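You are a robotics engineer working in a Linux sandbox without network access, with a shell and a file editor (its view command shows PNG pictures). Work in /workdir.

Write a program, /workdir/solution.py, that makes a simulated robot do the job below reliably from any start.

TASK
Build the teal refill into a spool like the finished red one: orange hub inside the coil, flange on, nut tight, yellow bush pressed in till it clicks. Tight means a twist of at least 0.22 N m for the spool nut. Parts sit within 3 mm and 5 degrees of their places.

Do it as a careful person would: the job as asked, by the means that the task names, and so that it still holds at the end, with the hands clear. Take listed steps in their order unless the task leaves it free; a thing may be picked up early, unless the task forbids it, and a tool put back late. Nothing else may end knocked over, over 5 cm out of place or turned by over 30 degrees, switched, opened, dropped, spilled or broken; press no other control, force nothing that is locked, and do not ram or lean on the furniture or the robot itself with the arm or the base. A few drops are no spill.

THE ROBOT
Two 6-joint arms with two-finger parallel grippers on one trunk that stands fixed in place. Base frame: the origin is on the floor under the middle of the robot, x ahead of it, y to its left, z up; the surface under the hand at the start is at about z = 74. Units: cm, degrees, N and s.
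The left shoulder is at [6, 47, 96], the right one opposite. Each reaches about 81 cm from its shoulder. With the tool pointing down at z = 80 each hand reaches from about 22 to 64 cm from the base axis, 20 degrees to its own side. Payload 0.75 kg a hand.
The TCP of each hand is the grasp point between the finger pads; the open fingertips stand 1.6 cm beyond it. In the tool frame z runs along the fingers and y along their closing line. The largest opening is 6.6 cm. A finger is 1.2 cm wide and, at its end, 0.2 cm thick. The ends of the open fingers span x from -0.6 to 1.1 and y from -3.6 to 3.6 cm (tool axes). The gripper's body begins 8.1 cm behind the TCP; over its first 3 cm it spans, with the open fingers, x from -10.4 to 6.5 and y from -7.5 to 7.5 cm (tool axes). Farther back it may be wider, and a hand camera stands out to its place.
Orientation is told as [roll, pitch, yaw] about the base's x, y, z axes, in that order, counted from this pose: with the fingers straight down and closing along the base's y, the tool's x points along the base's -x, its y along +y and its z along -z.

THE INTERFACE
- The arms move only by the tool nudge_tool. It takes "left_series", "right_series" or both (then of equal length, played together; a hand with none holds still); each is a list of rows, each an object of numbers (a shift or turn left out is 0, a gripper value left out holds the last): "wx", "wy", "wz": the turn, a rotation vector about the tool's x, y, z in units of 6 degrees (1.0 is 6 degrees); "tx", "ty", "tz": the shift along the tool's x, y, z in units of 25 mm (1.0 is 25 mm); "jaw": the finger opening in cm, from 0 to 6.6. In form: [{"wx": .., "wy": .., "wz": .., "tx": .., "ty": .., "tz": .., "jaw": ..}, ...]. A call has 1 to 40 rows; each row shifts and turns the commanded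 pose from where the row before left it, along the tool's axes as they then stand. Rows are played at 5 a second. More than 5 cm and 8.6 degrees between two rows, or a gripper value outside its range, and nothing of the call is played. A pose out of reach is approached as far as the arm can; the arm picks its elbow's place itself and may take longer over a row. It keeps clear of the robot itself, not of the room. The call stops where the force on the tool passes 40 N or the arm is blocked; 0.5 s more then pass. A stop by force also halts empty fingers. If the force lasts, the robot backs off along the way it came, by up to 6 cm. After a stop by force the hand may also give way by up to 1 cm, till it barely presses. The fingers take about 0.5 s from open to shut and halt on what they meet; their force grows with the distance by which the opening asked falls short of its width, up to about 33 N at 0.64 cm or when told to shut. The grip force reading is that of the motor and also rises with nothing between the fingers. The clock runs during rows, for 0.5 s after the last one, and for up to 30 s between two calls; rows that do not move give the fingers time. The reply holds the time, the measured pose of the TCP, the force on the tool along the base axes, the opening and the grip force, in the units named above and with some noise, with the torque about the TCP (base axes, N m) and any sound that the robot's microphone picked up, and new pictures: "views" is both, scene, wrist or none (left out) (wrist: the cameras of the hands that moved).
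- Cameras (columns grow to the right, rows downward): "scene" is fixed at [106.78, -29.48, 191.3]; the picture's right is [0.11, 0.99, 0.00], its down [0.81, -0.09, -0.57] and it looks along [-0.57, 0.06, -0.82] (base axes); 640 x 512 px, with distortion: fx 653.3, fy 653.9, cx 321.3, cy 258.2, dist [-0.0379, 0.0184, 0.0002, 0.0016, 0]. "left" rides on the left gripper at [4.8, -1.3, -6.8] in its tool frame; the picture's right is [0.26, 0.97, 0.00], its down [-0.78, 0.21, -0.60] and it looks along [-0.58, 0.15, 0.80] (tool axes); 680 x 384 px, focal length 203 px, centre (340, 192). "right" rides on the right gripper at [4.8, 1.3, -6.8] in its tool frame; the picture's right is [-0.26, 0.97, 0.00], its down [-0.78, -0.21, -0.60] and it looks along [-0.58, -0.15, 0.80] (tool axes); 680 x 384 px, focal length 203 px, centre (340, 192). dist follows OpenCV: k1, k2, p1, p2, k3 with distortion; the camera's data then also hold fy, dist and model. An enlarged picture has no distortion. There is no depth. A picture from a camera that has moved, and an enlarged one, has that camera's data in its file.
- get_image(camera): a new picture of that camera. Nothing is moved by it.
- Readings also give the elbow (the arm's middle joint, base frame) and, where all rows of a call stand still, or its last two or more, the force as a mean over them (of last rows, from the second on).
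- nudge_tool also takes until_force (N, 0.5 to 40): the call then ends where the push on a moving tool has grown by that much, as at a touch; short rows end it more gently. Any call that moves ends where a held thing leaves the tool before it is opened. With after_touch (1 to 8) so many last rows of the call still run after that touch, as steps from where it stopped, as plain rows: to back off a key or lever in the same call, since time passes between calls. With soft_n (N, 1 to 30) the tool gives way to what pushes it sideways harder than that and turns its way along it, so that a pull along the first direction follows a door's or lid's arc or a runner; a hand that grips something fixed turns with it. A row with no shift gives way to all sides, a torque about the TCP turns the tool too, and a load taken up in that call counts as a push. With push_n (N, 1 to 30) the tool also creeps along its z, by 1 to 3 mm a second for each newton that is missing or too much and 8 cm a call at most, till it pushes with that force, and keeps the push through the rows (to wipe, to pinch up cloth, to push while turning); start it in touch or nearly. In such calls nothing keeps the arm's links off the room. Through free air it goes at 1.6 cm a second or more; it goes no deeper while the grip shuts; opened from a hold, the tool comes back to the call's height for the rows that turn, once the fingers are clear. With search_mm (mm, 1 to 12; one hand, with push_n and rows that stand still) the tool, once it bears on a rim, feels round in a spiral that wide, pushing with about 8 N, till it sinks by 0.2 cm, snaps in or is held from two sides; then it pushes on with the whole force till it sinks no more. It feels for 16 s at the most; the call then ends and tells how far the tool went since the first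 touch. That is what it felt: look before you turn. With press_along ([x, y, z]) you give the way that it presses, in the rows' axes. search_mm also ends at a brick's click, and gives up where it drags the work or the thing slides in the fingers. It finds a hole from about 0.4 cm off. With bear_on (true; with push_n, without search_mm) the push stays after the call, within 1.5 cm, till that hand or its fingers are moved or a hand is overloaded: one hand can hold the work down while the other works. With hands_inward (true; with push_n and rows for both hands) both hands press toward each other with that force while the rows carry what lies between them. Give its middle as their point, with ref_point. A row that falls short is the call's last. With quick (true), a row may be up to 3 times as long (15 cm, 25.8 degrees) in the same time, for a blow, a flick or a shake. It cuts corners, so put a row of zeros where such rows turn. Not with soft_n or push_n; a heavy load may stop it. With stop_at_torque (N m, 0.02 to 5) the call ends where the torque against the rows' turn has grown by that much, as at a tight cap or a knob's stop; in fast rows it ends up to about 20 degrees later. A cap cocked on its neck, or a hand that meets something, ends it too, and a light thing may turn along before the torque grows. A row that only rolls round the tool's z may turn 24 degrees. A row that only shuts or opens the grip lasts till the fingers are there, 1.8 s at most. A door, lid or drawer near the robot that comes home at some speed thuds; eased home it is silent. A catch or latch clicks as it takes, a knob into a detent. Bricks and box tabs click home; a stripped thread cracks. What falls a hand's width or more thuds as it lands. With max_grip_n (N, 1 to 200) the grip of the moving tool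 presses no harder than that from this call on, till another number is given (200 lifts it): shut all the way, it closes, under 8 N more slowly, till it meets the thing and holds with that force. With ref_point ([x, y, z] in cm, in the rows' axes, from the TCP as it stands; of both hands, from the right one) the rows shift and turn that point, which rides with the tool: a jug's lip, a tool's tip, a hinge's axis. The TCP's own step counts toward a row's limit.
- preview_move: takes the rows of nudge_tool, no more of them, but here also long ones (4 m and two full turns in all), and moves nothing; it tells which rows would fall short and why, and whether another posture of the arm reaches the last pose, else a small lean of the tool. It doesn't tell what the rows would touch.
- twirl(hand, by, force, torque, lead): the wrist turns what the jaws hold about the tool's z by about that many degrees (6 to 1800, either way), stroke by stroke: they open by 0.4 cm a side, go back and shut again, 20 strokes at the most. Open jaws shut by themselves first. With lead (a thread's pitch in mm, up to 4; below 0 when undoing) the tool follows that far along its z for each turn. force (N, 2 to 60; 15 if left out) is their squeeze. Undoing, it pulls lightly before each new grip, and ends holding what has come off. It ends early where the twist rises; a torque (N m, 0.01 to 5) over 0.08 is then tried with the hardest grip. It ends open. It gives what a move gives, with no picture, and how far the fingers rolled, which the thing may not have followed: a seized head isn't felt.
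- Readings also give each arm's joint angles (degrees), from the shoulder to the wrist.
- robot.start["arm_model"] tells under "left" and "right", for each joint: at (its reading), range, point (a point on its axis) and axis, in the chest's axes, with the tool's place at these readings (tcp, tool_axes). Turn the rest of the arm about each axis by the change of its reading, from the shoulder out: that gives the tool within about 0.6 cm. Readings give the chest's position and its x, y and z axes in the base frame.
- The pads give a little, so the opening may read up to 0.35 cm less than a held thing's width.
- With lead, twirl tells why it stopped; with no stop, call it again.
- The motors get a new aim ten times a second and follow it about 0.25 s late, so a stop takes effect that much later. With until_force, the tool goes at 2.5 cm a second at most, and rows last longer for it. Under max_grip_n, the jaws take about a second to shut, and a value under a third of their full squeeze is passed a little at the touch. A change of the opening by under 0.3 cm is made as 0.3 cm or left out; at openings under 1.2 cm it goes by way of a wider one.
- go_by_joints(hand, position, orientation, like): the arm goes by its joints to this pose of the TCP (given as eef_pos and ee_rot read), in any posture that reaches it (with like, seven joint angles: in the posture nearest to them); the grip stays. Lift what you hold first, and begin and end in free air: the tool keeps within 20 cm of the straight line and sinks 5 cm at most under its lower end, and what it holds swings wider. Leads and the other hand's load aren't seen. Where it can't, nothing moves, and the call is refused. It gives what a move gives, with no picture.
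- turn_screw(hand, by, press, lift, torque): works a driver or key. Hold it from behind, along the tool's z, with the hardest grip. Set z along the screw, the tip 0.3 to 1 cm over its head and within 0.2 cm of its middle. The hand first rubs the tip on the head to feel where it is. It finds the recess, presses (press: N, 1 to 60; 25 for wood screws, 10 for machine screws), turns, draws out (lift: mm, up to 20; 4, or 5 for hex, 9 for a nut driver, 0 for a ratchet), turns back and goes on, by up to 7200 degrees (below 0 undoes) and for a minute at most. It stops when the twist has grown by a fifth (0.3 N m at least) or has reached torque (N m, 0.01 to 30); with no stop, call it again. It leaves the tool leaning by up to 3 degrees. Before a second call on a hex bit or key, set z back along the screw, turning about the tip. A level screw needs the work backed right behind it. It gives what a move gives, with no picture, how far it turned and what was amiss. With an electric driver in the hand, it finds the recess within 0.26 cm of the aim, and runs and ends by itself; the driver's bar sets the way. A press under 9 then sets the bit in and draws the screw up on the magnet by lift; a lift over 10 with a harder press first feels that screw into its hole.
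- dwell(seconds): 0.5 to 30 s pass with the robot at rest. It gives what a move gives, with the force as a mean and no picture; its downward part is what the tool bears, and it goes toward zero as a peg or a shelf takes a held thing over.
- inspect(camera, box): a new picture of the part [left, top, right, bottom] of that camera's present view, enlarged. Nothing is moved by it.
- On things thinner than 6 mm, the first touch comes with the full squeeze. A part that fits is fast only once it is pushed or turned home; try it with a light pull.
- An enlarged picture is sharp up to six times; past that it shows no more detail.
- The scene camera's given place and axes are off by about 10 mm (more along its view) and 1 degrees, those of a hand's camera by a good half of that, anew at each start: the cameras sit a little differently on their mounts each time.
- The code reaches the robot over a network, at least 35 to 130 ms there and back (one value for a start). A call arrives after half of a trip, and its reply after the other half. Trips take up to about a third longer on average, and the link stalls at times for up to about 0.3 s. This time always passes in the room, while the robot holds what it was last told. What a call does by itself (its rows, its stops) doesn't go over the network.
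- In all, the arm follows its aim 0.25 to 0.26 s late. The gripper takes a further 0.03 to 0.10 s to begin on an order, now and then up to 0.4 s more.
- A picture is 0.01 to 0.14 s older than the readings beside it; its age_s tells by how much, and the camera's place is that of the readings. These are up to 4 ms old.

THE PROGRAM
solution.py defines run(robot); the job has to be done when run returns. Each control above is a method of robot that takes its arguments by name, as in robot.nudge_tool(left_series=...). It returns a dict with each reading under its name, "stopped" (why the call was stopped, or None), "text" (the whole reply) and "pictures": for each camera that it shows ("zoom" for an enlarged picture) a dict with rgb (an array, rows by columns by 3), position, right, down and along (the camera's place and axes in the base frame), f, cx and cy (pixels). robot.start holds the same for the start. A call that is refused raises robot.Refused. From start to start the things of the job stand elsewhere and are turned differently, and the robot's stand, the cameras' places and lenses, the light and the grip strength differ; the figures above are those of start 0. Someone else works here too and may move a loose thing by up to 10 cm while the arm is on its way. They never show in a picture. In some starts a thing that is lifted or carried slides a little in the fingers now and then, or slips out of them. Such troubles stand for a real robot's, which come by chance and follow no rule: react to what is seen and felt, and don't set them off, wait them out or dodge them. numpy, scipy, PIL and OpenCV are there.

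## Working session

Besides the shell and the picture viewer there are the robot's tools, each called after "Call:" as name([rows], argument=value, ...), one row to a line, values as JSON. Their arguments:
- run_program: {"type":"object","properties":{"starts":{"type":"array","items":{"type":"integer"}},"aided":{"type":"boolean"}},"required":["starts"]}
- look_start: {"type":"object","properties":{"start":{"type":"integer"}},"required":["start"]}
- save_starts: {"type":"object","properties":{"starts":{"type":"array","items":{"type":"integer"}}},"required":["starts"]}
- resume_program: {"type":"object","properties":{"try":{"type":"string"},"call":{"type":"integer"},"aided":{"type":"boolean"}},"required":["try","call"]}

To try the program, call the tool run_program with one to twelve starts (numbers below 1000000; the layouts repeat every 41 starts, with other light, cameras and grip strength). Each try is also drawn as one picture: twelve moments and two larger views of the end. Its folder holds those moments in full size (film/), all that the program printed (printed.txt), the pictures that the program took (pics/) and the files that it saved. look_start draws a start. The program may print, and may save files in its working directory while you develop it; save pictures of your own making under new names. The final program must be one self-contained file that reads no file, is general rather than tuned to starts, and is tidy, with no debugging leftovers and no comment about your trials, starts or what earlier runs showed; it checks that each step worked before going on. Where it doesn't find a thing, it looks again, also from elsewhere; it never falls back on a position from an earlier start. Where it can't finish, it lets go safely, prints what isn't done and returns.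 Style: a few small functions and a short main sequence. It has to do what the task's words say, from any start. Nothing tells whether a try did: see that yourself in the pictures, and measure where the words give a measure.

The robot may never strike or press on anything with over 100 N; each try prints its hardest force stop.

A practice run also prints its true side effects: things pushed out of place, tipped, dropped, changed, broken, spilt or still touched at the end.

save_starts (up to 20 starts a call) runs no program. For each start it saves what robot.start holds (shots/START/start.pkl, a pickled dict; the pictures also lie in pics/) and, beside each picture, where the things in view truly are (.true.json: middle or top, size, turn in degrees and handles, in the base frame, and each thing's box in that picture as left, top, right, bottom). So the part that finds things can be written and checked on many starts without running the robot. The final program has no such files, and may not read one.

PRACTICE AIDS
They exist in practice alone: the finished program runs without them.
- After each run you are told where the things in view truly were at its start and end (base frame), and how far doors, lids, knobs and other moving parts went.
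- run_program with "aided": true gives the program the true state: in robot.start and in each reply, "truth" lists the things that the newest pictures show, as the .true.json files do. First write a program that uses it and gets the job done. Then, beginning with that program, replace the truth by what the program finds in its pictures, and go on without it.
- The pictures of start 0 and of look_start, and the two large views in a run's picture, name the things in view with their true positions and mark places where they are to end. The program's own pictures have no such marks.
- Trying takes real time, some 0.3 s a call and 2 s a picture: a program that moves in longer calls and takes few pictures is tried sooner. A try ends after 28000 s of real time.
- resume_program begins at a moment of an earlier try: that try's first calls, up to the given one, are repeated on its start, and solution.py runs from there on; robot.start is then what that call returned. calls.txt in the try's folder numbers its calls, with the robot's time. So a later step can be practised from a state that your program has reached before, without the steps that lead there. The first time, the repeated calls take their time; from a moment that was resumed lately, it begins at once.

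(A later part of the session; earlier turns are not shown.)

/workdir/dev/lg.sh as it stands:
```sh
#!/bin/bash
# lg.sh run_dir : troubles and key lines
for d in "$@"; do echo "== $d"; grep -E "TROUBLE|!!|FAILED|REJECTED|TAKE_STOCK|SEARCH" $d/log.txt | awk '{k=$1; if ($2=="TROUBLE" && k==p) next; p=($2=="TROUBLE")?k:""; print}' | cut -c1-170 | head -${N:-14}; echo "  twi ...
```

```bash
cd /workdir; cat dev/t_lag2.py; ls runs runs/019*
```

```text
import sys; sys.path.insert(0,'/workdir/dev')
from t_lag import *
for run in sys.argv[1:]:
    D=series(run,'right'); D=D[D[:,0]<430]
    out=[]
    for j in range(6):
        c,q=D[:,1+j],D[:,7+j]; v=[]; last=0
        for k in range(len(c)):
            if abs(q[k])>0.15 and np.sign(q[k])==np.sign(c[k]):
                if last and np.sign(q[k])!=last and abs(q[k])<6 and abs(q[k-1])>0.15: v.append((c[k]-q[k])*np.sign(q[k])/2)
                last=np.sign(q[k])
        out.append('%.2f+-%.2f(%d)'%(np.median(v),np.percentile(np.abs(v-np.median(v)),70),len(v)) if v else '-')
    print(run,len(D),*out)
runs:
002_start12
003_start12
004_start12
005_start12
005_start8
006_start12
006_start8
007_start3
008_start3
009_start44
010_start44
011_start126
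011_start44
011_start85
012_start85
013_start85
014_start0
014_start85
015_start85
016_start85
017_start85
018_start0
018_start1
018_start2
018_start7
019_start0
019_start2
019_start4
019_start5
019_start6
019_start7
020_start0

runs/019_start0:
calls.log
calls.txt
film.png
fit001.jpg
fit002.jpg
fit003.jpg
fit004.jpg
fit005.jpg
fit006.jpg
fit007.jpg
fit008.jpg
fit009.jpg
fit010.jpg
fit011.jpg
fit012.jpg
fit013.jpg
fit014.jpg
fit015.jpg
fit016.jpg
fit017.jpg
fit018.jpg
fit019.jpg
fit020.jpg
fit021.jpg
fit022.jpg
fit023.jpg
fit024.jpg
fit025.jpg
fit026.jpg
fit027.jpg
fit028.jpg
fit029.jpg
fit030.jpg
fit031.jpg
fit032.jpg
fit033.jpg
fit034.jpg
fit035.jpg
fit036.jpg
fit037.jpg
fit038.jpg
fit039.jpg
fit040.jpg
fit041.jpg
fit042.jpg
fit043.jpg
fit044.jpg
fit045.jpg
fit046.jpg
fit047.jpg
fit048.jpg
fit049.jpg
fit050.jpg
fit051.jpg
fit052.jpg
fit053.jpg
fit054.jpg
fit055.jpg
fit056.jpg
fit057.jpg
fit058.jpg
fit059.jpg
fit060.jpg
fit061.jpg
fit062.jpg
fit063.jpg
fit064.jpg
fit065.jpg
fit066.jpg
fit067.jpg
fit068.jpg
fit069.jpg
fit070.jpg
fit071.jpg
fit072.jpg
fit073.jpg
fit074.jpg
fit075.jpg
fit076.jpg
fit077.jpg
fit078.jpg
fit079.jpg
fit080.jpg
fit081.jpg
fit082.jpg
fit083.jpg
fit084.jpg
fit085.jpg
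fit086.jpg
fit087.jpg
fit088.jpg
fit089.jpg
fit090.jpg
fit091.jpg
fit092.jpg
fit093.jpg
fit094.jpg
fit095.jpg
fit096.jpg
fit097.jpg
fit098.jpg
fit099.jpg
fit100.jpg
fit101.jpg
fit102.jpg
fit103.jpg
fit104.jpg
fit105.jpg
fit106.jpg
fit107.jpg
fit108.jpg
fit109.jpg
fit110.jpg
fit111.jpg
fit112.jpg
fit113.jpg
fit114.jpg
fit115.jpg
fit116.jpg
fit117.jpg
fit118.jpg
fit119.jpg
fit120.jpg
fit121.jpg
fit122.jpg
fit123.jpg
fit124.jpg
fit125.jpg
fit126.jpg
fit127.jpg
fit128.jpg
fit129.jpg
fit130.jpg
fit131.jpg
fit132.jpg
fit133.jpg
fit134.jpg
fit135.jpg
fit136.jpg
fit137.jpg
fit138.jpg
fit139.jpg
fit140.jpg
fit141.jpg
fit142.jpg
fit143.jpg
fit144.jpg
fit145.jpg
fit146.jpg
fit147.jpg
fit148.jpg
fit149.jpg
fit150.jpg
fit151.jpg
fit152.jpg
fit153.jpg
fit154.jpg
fit155.jpg
fit156.jpg
fit157.jpg
fit158.jpg
fit159.jpg
fit160.jpg
fit161.jpg
fit162.jpg
fit163.jpg
fit164.jpg
fit165.jpg
fit166.jpg
fit167.jpg
fit168.jpg
fit169.jpg
fit170.jpg
fit171.jpg
fit172.jpg
fit173.jpg
fit174.jpg
fit175.jpg
fit176.jpg
fit177.jpg
fit178.jpg
fit179.jpg
fit180.jpg
fit181.jpg
fit182.jpg
fit183.jpg
fit184.jpg
fit185.jpg
fit186.jpg
fit187.jpg
fit188.jpg
fit189.jpg
fit190.jpg
fit191.jpg
fit192.jpg
fit193.jpg
fit194.jpg
fit195.jpg
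fit196.jpg
fit197.jpg
fit198.jpg
fit199.jpg
fit200.jpg
fit201.jpg
fit202.jpg
fit203.jpg
fit204.jpg
fit205.jpg
fit206.jpg
fit207.jpg
fit208.jpg
fit209.jpg
fit210.jpg
fit211.jpg
fit212.jpg
fit213.jpg
fit214.jpg
fit215.jpg
fit216.jpg
fit217.jpg
fit218.jpg
fit219.jpg
fit220.jpg
fit221.jpg
fit222.jpg
fit223.jpg
fit224.jpg
fit225.jpg
fit226.jpg
fit227.jpg
fit228.jpg
fit229.jpg
fit230.jpg
fit231.jpg
fit232.jpg
fit233.jpg
fit234.jpg
fit235.jpg
fit236.jpg
fit237.jpg
fit238.jpg
fit239.jpg
log.txt
moves.pkl
printed.txt
solution.py

runs/019_start2:
calls.log
calls.txt
film.png
fit001.jpg
fit002.jpg
fit003.jpg
fit004.jpg
fit005.jpg
fit006.jpg
fit007.jpg
fit008.jpg
fit009.jpg
fit010.jpg
fit011.jpg
fit012.jpg
fit013.jpg
fit014.jpg
fit015.jpg
fit016.jpg
fit017.jpg
fit018.jpg
fit019.jpg
fit020.jpg
fit021.jpg
fit022.jpg
fit023.jpg
fit024.jpg
fit025.jpg
fit026.jpg
fit027.jpg
fit028.jpg
fit029.jpg
fit030.jpg
fit031.jpg
fit032.jpg
fit033.jpg
fit034.jpg
fit035.jpg
fit036.jpg
fit037.jpg
fit038.jpg
fit039.jpg
fit040.jpg
fit041.jpg
fit042.jpg
fit043.jpg
fit044.jpg
fit045.jpg
fit046.jpg
fit047.jpg
fit048.jpg
fit049.jpg
fit050.jpg
fit051.jpg
fit052.jpg
fit053.jpg
fit054.jpg
fit055.jpg
fit056.jpg
fit057.jpg
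fit058.jpg
fit059.jpg
fit060.jpg
fit061.jpg
fit062.jpg
fit063.jpg
fit064.jpg
fit065.jpg
fit066.jpg
fit067.jpg
fit068.jpg
fit069.jpg
fit070.jpg
fit071.jpg
fit072.jpg
fit073.jpg
fit074.jpg
fit075.jpg
fit076.jpg
fit077.jpg
fit078.jpg
fit079.jpg
fit080.jpg
fit081.jpg
fit082.jpg
fit083.jpg
fit084.jpg
fit085.jpg
fit086.jpg
fit087.jpg
fit088.jpg
fit089.jpg
fit090.jpg
fit091.jpg
fit092.jpg
fit093.jpg
fit094.jpg
fit095.jpg
fit096.jpg
fit097.jpg
fit098.jpg
fit099.jpg
fit100.jpg
fit101.jpg
fit102.jpg
fit103.jpg
fit104.jpg
fit105.jpg
fit106.jpg
fit107.jpg
fit108.jpg
fit109.jpg
fit110.jpg
fit111.jpg
fit112.jpg
fit113.jpg
fit114.jpg
fit115.jpg
fit116.jpg
fit117.jpg
fit118.jpg
fit119.jpg
fit120.jpg
fit121.jpg
fit122.jpg
fit123.jpg
fit124.jpg
fit125.jpg
fit126.jpg
fit127.jpg
fit128.jpg
fit129.jpg
fit130.jpg
fit131.jpg
fit132.jpg
fit133.jpg
fit134.jpg
fit135.jpg
fit136.jpg
fit137.jpg
fit138.jpg
fit139.jpg
fit140.jpg
fit141.jpg
fit142.jpg
fit143.jpg
fit144.jpg
fit145.jpg
fit146.jpg
fit147.jpg
fit148.jpg
fit149.jpg
fit150.jpg
fit151.jpg
fit152.jpg
fit153.jpg
fit154.jpg
fit155.jpg
fit156.jpg
fit157.jpg
fit158.jpg
fit159.jpg
fit160.jpg
fit161.jpg
fit162.jpg
fit163.jpg
fit164.jpg
fit165.jpg
fit166.jpg
fit167.jpg
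fit168.jpg
fit169.jpg
fit170.jpg
fit171.jpg
fit172.jpg
fit173.jpg
fit174.jpg
fit175.jpg
log.txt
moves.pkl
printed.txt
solution.py

runs/019_start4:
calls.log
calls.txt
film.png
fit001.jpg
fit002.jpg
fit003.jpg
fit004.jpg
fit005.jpg
fit006.jpg
fit007.jpg
fit008.jpg
fit009.jpg
fit010.jpg
fit011.jpg
fit012.jpg
fit013.jpg
fit014.jpg
fit015.jpg
fit016.jpg
fit017.jpg
fit018.jpg
fit019.jpg
fit020.jpg
fit021.jpg
fit022.jpg
fit023.jpg
fit024.jpg
fit025.jpg
fit026.jpg
fit027.jpg
fit028.jpg
fit029.jpg
fit030.jpg
fit031.jpg
fit032.jpg
fit033.jpg
fit034.jpg
fit035.jpg
fit036.jpg
fit037.jpg
fit038.jpg
fit039.jpg
fit040.jpg
fit041.jpg
fit042.jpg
fit043.jpg
fit044.jpg
fit045.jpg
fit046.jpg
fit047.jpg
fit048.jpg
fit049.jpg
fit050.jpg
fit051.jpg
fit052.jpg
fit053.jpg
fit054.jpg
fit055.jpg
fit056.jpg
fit057.jpg
fit058.jpg
fit059.jpg
fit060.jpg
fit061.jpg
fit062.jpg
fit063.jpg
fit064.jpg
fit065.jpg
fit066.jpg
fit067.jpg
fit068.jpg
fit069.jpg
fit070.jpg
fit071.jpg
fit072.jpg
fit073.jpg
fit074.jpg
fit075.jpg
fit076.jpg
fit077.jpg
fit078.jpg
fit079.jpg
fit080.jpg
fit081.jpg
fit082.jpg
fit083.jpg
fit084.jpg
fit085.jpg
fit086.jpg
fit087.jpg
fit088.jpg
fit089.jpg
fit090.jpg
fit091.jpg
fit092.jpg
fit093.jpg
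fit094.jpg
fit095.jpg
fit096.jpg
fit097.jpg
fit098.jpg
fit099.jpg
fit100.jpg
fit101.jpg
fit102.jpg
fit103.jpg
fit104.jpg
fit105.jpg
fit106.jpg
fit107.jpg
fit108.jpg
fit109.jpg
fit110.jpg
fit111.jpg
fit112.jpg
fit113.jpg
fit114.jpg
fit115.jpg
fit116.jpg
fit117.jpg
fit118.jpg
fit119.jpg
fit120.jpg
fit121.jpg
fit122.jpg
fit123.jpg
fit124.jpg
fit125.jpg
fit126.jpg
fit127.jpg
fit128.jpg
fit129.jpg
fit130.jpg
fit131.jpg
fit132.jpg
fit133.jpg
fit134.jpg
fit135.jpg
fit136.jpg
fit137.jpg
fit138.jpg
fit139.jpg
fit140.jpg
fit141.jpg
fit142.jpg
fit143.jpg
fit144.jpg
fit145.jpg
log.txt
moves.pkl
printed.txt
solution.py

runs/019_start5:
calls.log
calls.txt
film.png
fit001.jpg
fit002.jpg
fit003.jpg
fit004.jpg
fit005.jpg
fit006.jpg
fit007.jpg
fit008.jpg
fit009.jpg
fit010.jpg
fit011.jpg
fit012.jpg
fit013.jpg
fit014.jpg
fit015.jpg
fit016.jpg
fit017.jpg
fit018.jpg
fit019.jpg
fit020.jpg
fit021.jpg
fit022.jpg
fit023.jpg
fit024.jpg
fit025.jpg
fit026.jpg
fit027.jpg
fit028.jpg
fit029.jpg
fit030.jpg
fit031.jpg
fit032.jpg
fit033.jpg
fit034.jpg
fit035.jpg
fit036.jpg
fit037.jpg
fit038.jpg
fit039.jpg
fit040.jpg
fit041.jpg
fit042.jpg
fit043.jpg
fit044.jpg
fit045.jpg
fit046.jpg
fit047.jpg
fit048.jpg
fit049.jpg
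fit050.jpg
fit051.jpg
fit052.jpg
fit053.jpg
fit054.jpg
fit055.jpg
fit056.jpg
fit057.jpg
fit058.jpg
fit059.jpg
fit060.jpg
fit061.jpg
fit062.jpg
fit063.jpg
fit064.jpg
fit065.jpg
fit066.jpg
fit067.jpg
fit068.jpg
fit069.jpg
fit070.jpg
fit071.jpg
fit072.jpg
fit073.jpg
fit074.jpg
fit075.jpg
fit076.jpg
fit077.jpg
fit078.jpg
fit079.jpg
fit080.jpg
fit081.jpg
fit082.jpg
fit083.jpg
fit084.jpg
fit085.jpg
fit086.jpg
fit087.jpg
fit088.jpg
fit089.jpg
fit090.jpg
fit091.jpg
fit092.jpg
fit093.jpg
fit094.jpg
fit095.jpg
fit096.jpg
fit097.jpg
fit098.jpg
fit099.jpg
fit100.jpg
fit101.jpg
fit102.jpg
fit103.jpg
fit104.jpg
fit105.jpg
fit106.jpg
fit107.jpg
fit108.jpg
fit109.jpg
fit110.jpg
fit111.jpg
fit112.jpg
fit113.jpg
fit114.jpg
fit115.jpg
fit116.jpg
fit117.jpg
fit118.jpg
fit119.jpg
fit120.jpg
fit121.jpg
fit122.jpg
fit123.jpg
fit124.jpg
fit125.jpg
fit126.jpg
fit127.jpg
fit128.jpg
fit129.jpg
fit130.jpg
fit131.jpg
fit132.jpg
fit133.jpg
fit134.jpg
fit135.jpg
fit136.jpg
fit137.jpg
fit138.jpg
fit139.jpg
fit140.jpg
fit141.jpg
log.txt
moves.pkl
printed.txt
solution.py

runs/019_start6:
calls.log
calls.txt
film.png
fit001.jpg
fit002.jpg
fit003.jpg
fit004.jpg
fit005.jpg
fit006.jpg
fit007.jpg
fit008.jpg
fit009.jpg
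fit010.jpg
fit011.jpg
fit012.jpg
fit013.jpg
fit014.jpg
fit015.jpg
fit016.jpg
fit017.jpg
fit018.jpg
fit019.jpg
fit020.jpg
fit021.jpg
fit022.jpg
fit023.jpg
fit024.jpg
fit025.jpg
fit026.jpg
fit027.jpg
fit028.jpg
fit029.jpg
fit030.jpg
fit031.jpg
fit032.jpg
fit033.jpg
fit034.jpg
fit035.jpg
fit036.jpg
fit037.jpg
fit038.jpg
fit039.jpg
fit040.jpg
fit041.jpg
fit042.jpg
fit043.jpg
fit044.jpg
fit045.jpg
fit046.jpg
fit047.jpg
fit048.jpg
fit049.jpg
fit050.jpg
fit051.jpg
fit052.jpg
fit053.jpg
fit054.jpg
fit055.jpg
fit056.jpg
fit057.jpg
fit058.jpg
fit059.jpg
fit060.jpg
fit061.jpg
fit062.jpg
fit063.jpg
fit064.jpg
fit065.jpg
fit066.jpg
fit067.jpg
fit068.jpg
fit069.jpg
fit070.jpg
fit071.jpg
fit072.jpg
fit073.jpg
fit074.jpg
fit075.jpg
fit076.jpg
fit077.jpg
fit078.jpg
fit079.jpg
fit080.jpg
fit081.jpg
fit082.jpg
fit083.jpg
fit084.jpg
fit085.jpg
fit086.jpg
fit087.jpg
fit088.jpg
fit089.jpg
fit090.jpg
fit091.jpg
fit092.jpg
fit093.jpg
fit094.jpg
fit095.jpg
fit096.jpg
fit097.jpg
fit098.jpg
fit099.jpg
fit100.jpg
fit101.jpg
fit102.jpg
fit103.jpg
fit104.jpg
fit105.jpg
fit106.jpg
fit107.jpg
fit108.jpg
fit109.jpg
fit110.jpg
fit111.jpg
fit112.jpg
fit113.jpg
fit114.jpg
fit115.jpg
fit116.jpg
fit117.jpg
fit118.jpg
fit119.jpg
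fit120.jpg
fit121.jpg
fit122.jpg
fit123.jpg
fit124.jpg
fit125.jpg
fit126.jpg
fit127.jpg
fit128.jpg
fit129.jpg
fit130.jpg
fit131.jpg
fit132.jpg
fit133.jpg
fit134.jpg
fit135.jpg
fit136.jpg
fit137.jpg
fit138.jpg
fit139.jpg
fit140.jpg
fit141.jpg
fit142.jpg
fit143.jpg
fit144.jpg
fit145.jpg
fit146.jpg
fit147.jpg
fit148.jpg
fit149.jpg
fit150.jpg
fit151.jpg
fit152.jpg
fit153.jpg
fit154.jpg
fit155.jpg
fit156.jpg
fit157.jpg
fit158.jpg
fit159.jpg
fit160.jpg
fit161.jpg
fit162.jpg
fit163.jpg
fit164.jpg
fit165.jpg
fit166.jpg
fit167.jpg
fit168.jpg
fit169.jpg
fit170.jpg
fit171.jpg
fit172.jpg
fit173.jpg
fit174.jpg
fit175.jpg
log.txt
moves.pkl
printed.txt
solution.py

runs/019_start7:
calls.log
calls.txt
film.png
fit001.jpg
fit002.jpg
fit003.jpg
fit004.jpg
fit005.jpg
fit006.jpg
fit007.jpg
fit008.jpg
fit009.jpg
fit010.jpg
fit011.jpg
fit012.jpg
fit013.jpg
fit014.jpg
fit015.jpg
fit016.jpg
fit017.jpg
fit018.jpg
fit019.jpg
fit020.jpg
fit021.jpg
fit022.jpg
fit023.jpg
fit024.jpg
fit025.jpg
fit026.jpg
fit027.jpg
fit028.jpg
fit029.jpg
fit030.jpg
fit031.jpg
fit032.jpg
fit033.jpg
fit034.jpg
fit035.jpg
fit036.jpg
fit037.jpg
fit038.jpg
fit039.jpg
fit040.jpg
fit041.jpg
fit042.jpg
fit043.jpg
fit044.jpg
fit045.jpg
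fit046.jpg
fit047.jpg
fit048.jpg
fit049.jpg
fit050.jpg
fit051.jpg
fit052.jpg
fit053.jpg
fit054.jpg
fit055.jpg
fit056.jpg
fit057.jpg
fit058.jpg
fit059.jpg
fit060.jpg
fit061.jpg
fit062.jpg
fit063.jpg
fit064.jpg
fit065.jpg
fit066.jpg
fit067.jpg
fit068.jpg
fit069.jpg
fit070.jpg
fit071.jpg
fit072.jpg
fit073.jpg
fit074.jpg
fit075.jpg
fit076.jpg
fit077.jpg
fit078.jpg
fit079.jpg
fit080.jpg
fit081.jpg
fit082.jpg
fit083.jpg
fit084.jpg
fit085.jpg
fit086.jpg
fit087.jpg
fit088.jpg
fit089.jpg
fit090.jpg
fit091.jpg
fit092.jpg
fit093.jpg
fit094.jpg
fit095.jpg
fit096.jpg
fit097.jpg
fit098.jpg
fit099.jpg
fit100.jpg
fit101.jpg
fit102.jpg
fit103.jpg
fit104.jpg
fit105.jpg
fit106.jpg
fit107.jpg
fit108.jpg
fit109.jpg
fit110.jpg
fit111.jpg
fit112.jpg
fit113.jpg
fit114.jpg
fit115.jpg
fit116.jpg
fit117.jpg
fit118.jpg
fit119.jpg
fit120.jpg
fit121.jpg
fit122.jpg
fit123.jpg
fit124.jpg
fit125.jpg
fit126.jpg
fit127.jpg
fit128.jpg
fit129.jpg
fit130.jpg
fit131.jpg
fit132.jpg
fit133.jpg
fit134.jpg
fit135.jpg
fit136.jpg
fit137.jpg
fit138.jpg
fit139.jpg
fit140.jpg
fit141.jpg
fit142.jpg
fit143.jpg
fit144.jpg
fit145.jpg
fit146.jpg
fit147.jpg
fit148.jpg
fit149.jpg
fit150.jpg
fit151.jpg
fit152.jpg
fit153.jpg
fit154.jpg
fit155.jpg
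fit156.jpg
fit157.jpg
fit158.jpg
fit159.jpg
fit160.jpg
fit161.jpg
fit162.jpg
fit163.jpg
fit164.jpg
fit165.jpg
fit166.jpg
fit167.jpg
fit168.jpg
fit169.jpg
fit170.jpg
fit171.jpg
fit172.jpg
fit173.jpg
fit174.jpg
fit175.jpg
fit176.jpg
fit177.jpg
fit178.jpg
fit179.jpg
fit180.jpg
fit181.jpg
fit182.jpg
fit183.jpg
fit184.jpg
fit185.jpg
fit186.jpg
fit187.jpg
fit188.jpg
fit189.jpg
fit190.jpg
fit191.jpg
fit192.jpg
fit193.jpg
fit194.jpg
fit195.jpg
fit196.jpg
fit197.jpg
fit198.jpg
fit199.jpg
fit200.jpg
fit201.jpg
fit202.jpg
fit203.jpg
log.txt
moves.pkl
printed.txt
solution.py
```

```bash
cd /workdir; timeout 500 python3 dev/t_lag2.py runs/019_start0 runs/019_start2 runs/019_start4 runs/019_start5 runs/019_start6 runs/019_start7 2>&1 | tail -8; grep -n "slipped" -B14 runs/019_start5/log.txt | cut -c1-200 | head -30
```

```text
runs/019_start0 223 0.05+-0.08(5) 0.97+-0.23(12) 0.36+-0.17(35) 0.00+-0.14(23) 0.13+-0.28(51) 0.08+-0.22(42)
runs/019_start2 179 0.10+-0.02(6) 0.86+-0.20(14) 0.33+-0.19(31) 0.06+-0.06(8) 0.04+-0.24(37) 0.09+-0.15(35)
runs/019_start4 169 0.11+-0.06(6) 0.75+-0.34(13) 0.59+-0.33(18) 0.01+-0.10(18) 0.08+-0.32(27) 0.00+-0.15(27)
runs/019_start5 15 - - 0.25+-0.09(5) - 0.18+-0.00(1) -0.08+-0.07(3)
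runs/019_start6 41 0.06+-0.02(4) 0.69+-0.42(4) 0.37+-0.16(12) 0.07+-0.12(5) -0.13+-0.21(5) 0.05+-0.20(12)
runs/019_start7 194 0.10+-0.03(3) 0.96+-0.21(15) 0.34+-0.18(33) -0.02+-0.13(7) 0.21+-0.20(29) 0.09+-0.15(41)
```

```bash
cd /workdir; N=8 dev/lg.sh runs/019_start5; grep -n "TROUBLE" runs/019_start5/log.txt | head -5 | cut -c1-200
```

```text
== runs/019_start5
[19] TROUBLE in pick the coil is not where it was
[19] TAKE_STOCK coil
[23] SEARCH coil
[25] SEARCH half
[41]   !! nudge_tool {} stopped in row 5 (right hand): the held thing left the tool; the commanded pose is now the measured one []
[41] TROUBLE in pick the right hand was stopped: stopped in row 5 (right hand): the held thing left the tool; the commanded pose is now the measured one
[41] TAKE_STOCK coil
[44] SEARCH coil
  twists: | 0.10 | 0.17 | 0.12 | 0.25 | -0.08 0.17 0.23 0.29 0.40 0.44 0.42 0.56 
15:[19] TROUBLE in pick the coil is not where it was
16:[19] TROUBLE in put_on the coil is not where it was
32:[41] TROUBLE in pick the right hand was stopped: stopped in row 5 (right hand): the held thing left the tool; the commanded pose is now the measured one
33:[41] TROUBLE in put_on the right hand was stopped: stopped in row 5 (right hand): the held thing left the tool; the commanded pose is now the measured one
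```

```bash
cd /workdir && grep -E "^\[(3[3-9]|4[0-3])\]" runs/019_start5/calls.log | cut -c1-200; grep -l "left the tool" runs/*/log.txt
```

```text
[34] t40.5 nudge r n3  p[56.55, -15.16, 81.38] r[5.6, 0.6, -59.9] F[-10.9, -7.3, 1.2] T[-0.09, 0.02, 0.04] gap 4.79 gf 0.0
[35] t42.0 nudge r n5  p[56.46, -15.26, 78.68] r[5.5, 0.5, -60.4] F[2.7, 2.1, 4.0] T[-0.08, 0.3, -0.02] gap 4.79 gf 0.0
[36] t43.2 nudge r n3  p[56.37, -15.32, 78.34] r[5.4, 0.5, -60.4] F[2.7, 2.1, 4.8] T[-0.14, 0.31, -0.03] gap 4.79 gf 0.1
[38] t44.9 nudge r n3  p[56.35, -15.35, 78.3] r[5.2, 0.7, -60.4] F[-11.9, -8.1, 4.3] T[-0.04, -0.25, 0.08] gap 3.57 gf 28.4
[39] t46.5 nudge r n5  p[56.09, -15.51, 80.05] r[4.1, 0.6, -60.7] F[4.9, 2.1, -10.5] T[0.13, -0.17, -0.04] gap 3.57 gf 28.8
[41] t49.0 nudge r n6  p[55.57, -15.92, 88.51] r[5.0, 0.5, -60.7] F[2.9, 1.4, 1.5] T[0.0, 0.11, 0.02] gap 0.0 gf 21.1
[42] t50.1 nudge l n3  p[28.78, 39.95, 97.02] r[-0.9, -0.5, -16.9] F[1.6, -1.4, -0.4] T[-0.02, 0.0, 0.02] gap 6.6 gf 0.1
[43] t51.5 nudge r n3  p[55.57, -15.86, 88.42] r[5.0, 0.6, -60.7] F[10.8, 6.5, 2.5] T[-0.28, 0.23, 0.01] gap 1.39 gf 0.1
runs/010_start44/log.txt
runs/011_start44/log.txt
runs/018_start0/log.txt
runs/018_start1/log.txt
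runs/019_start5/log.txt
```

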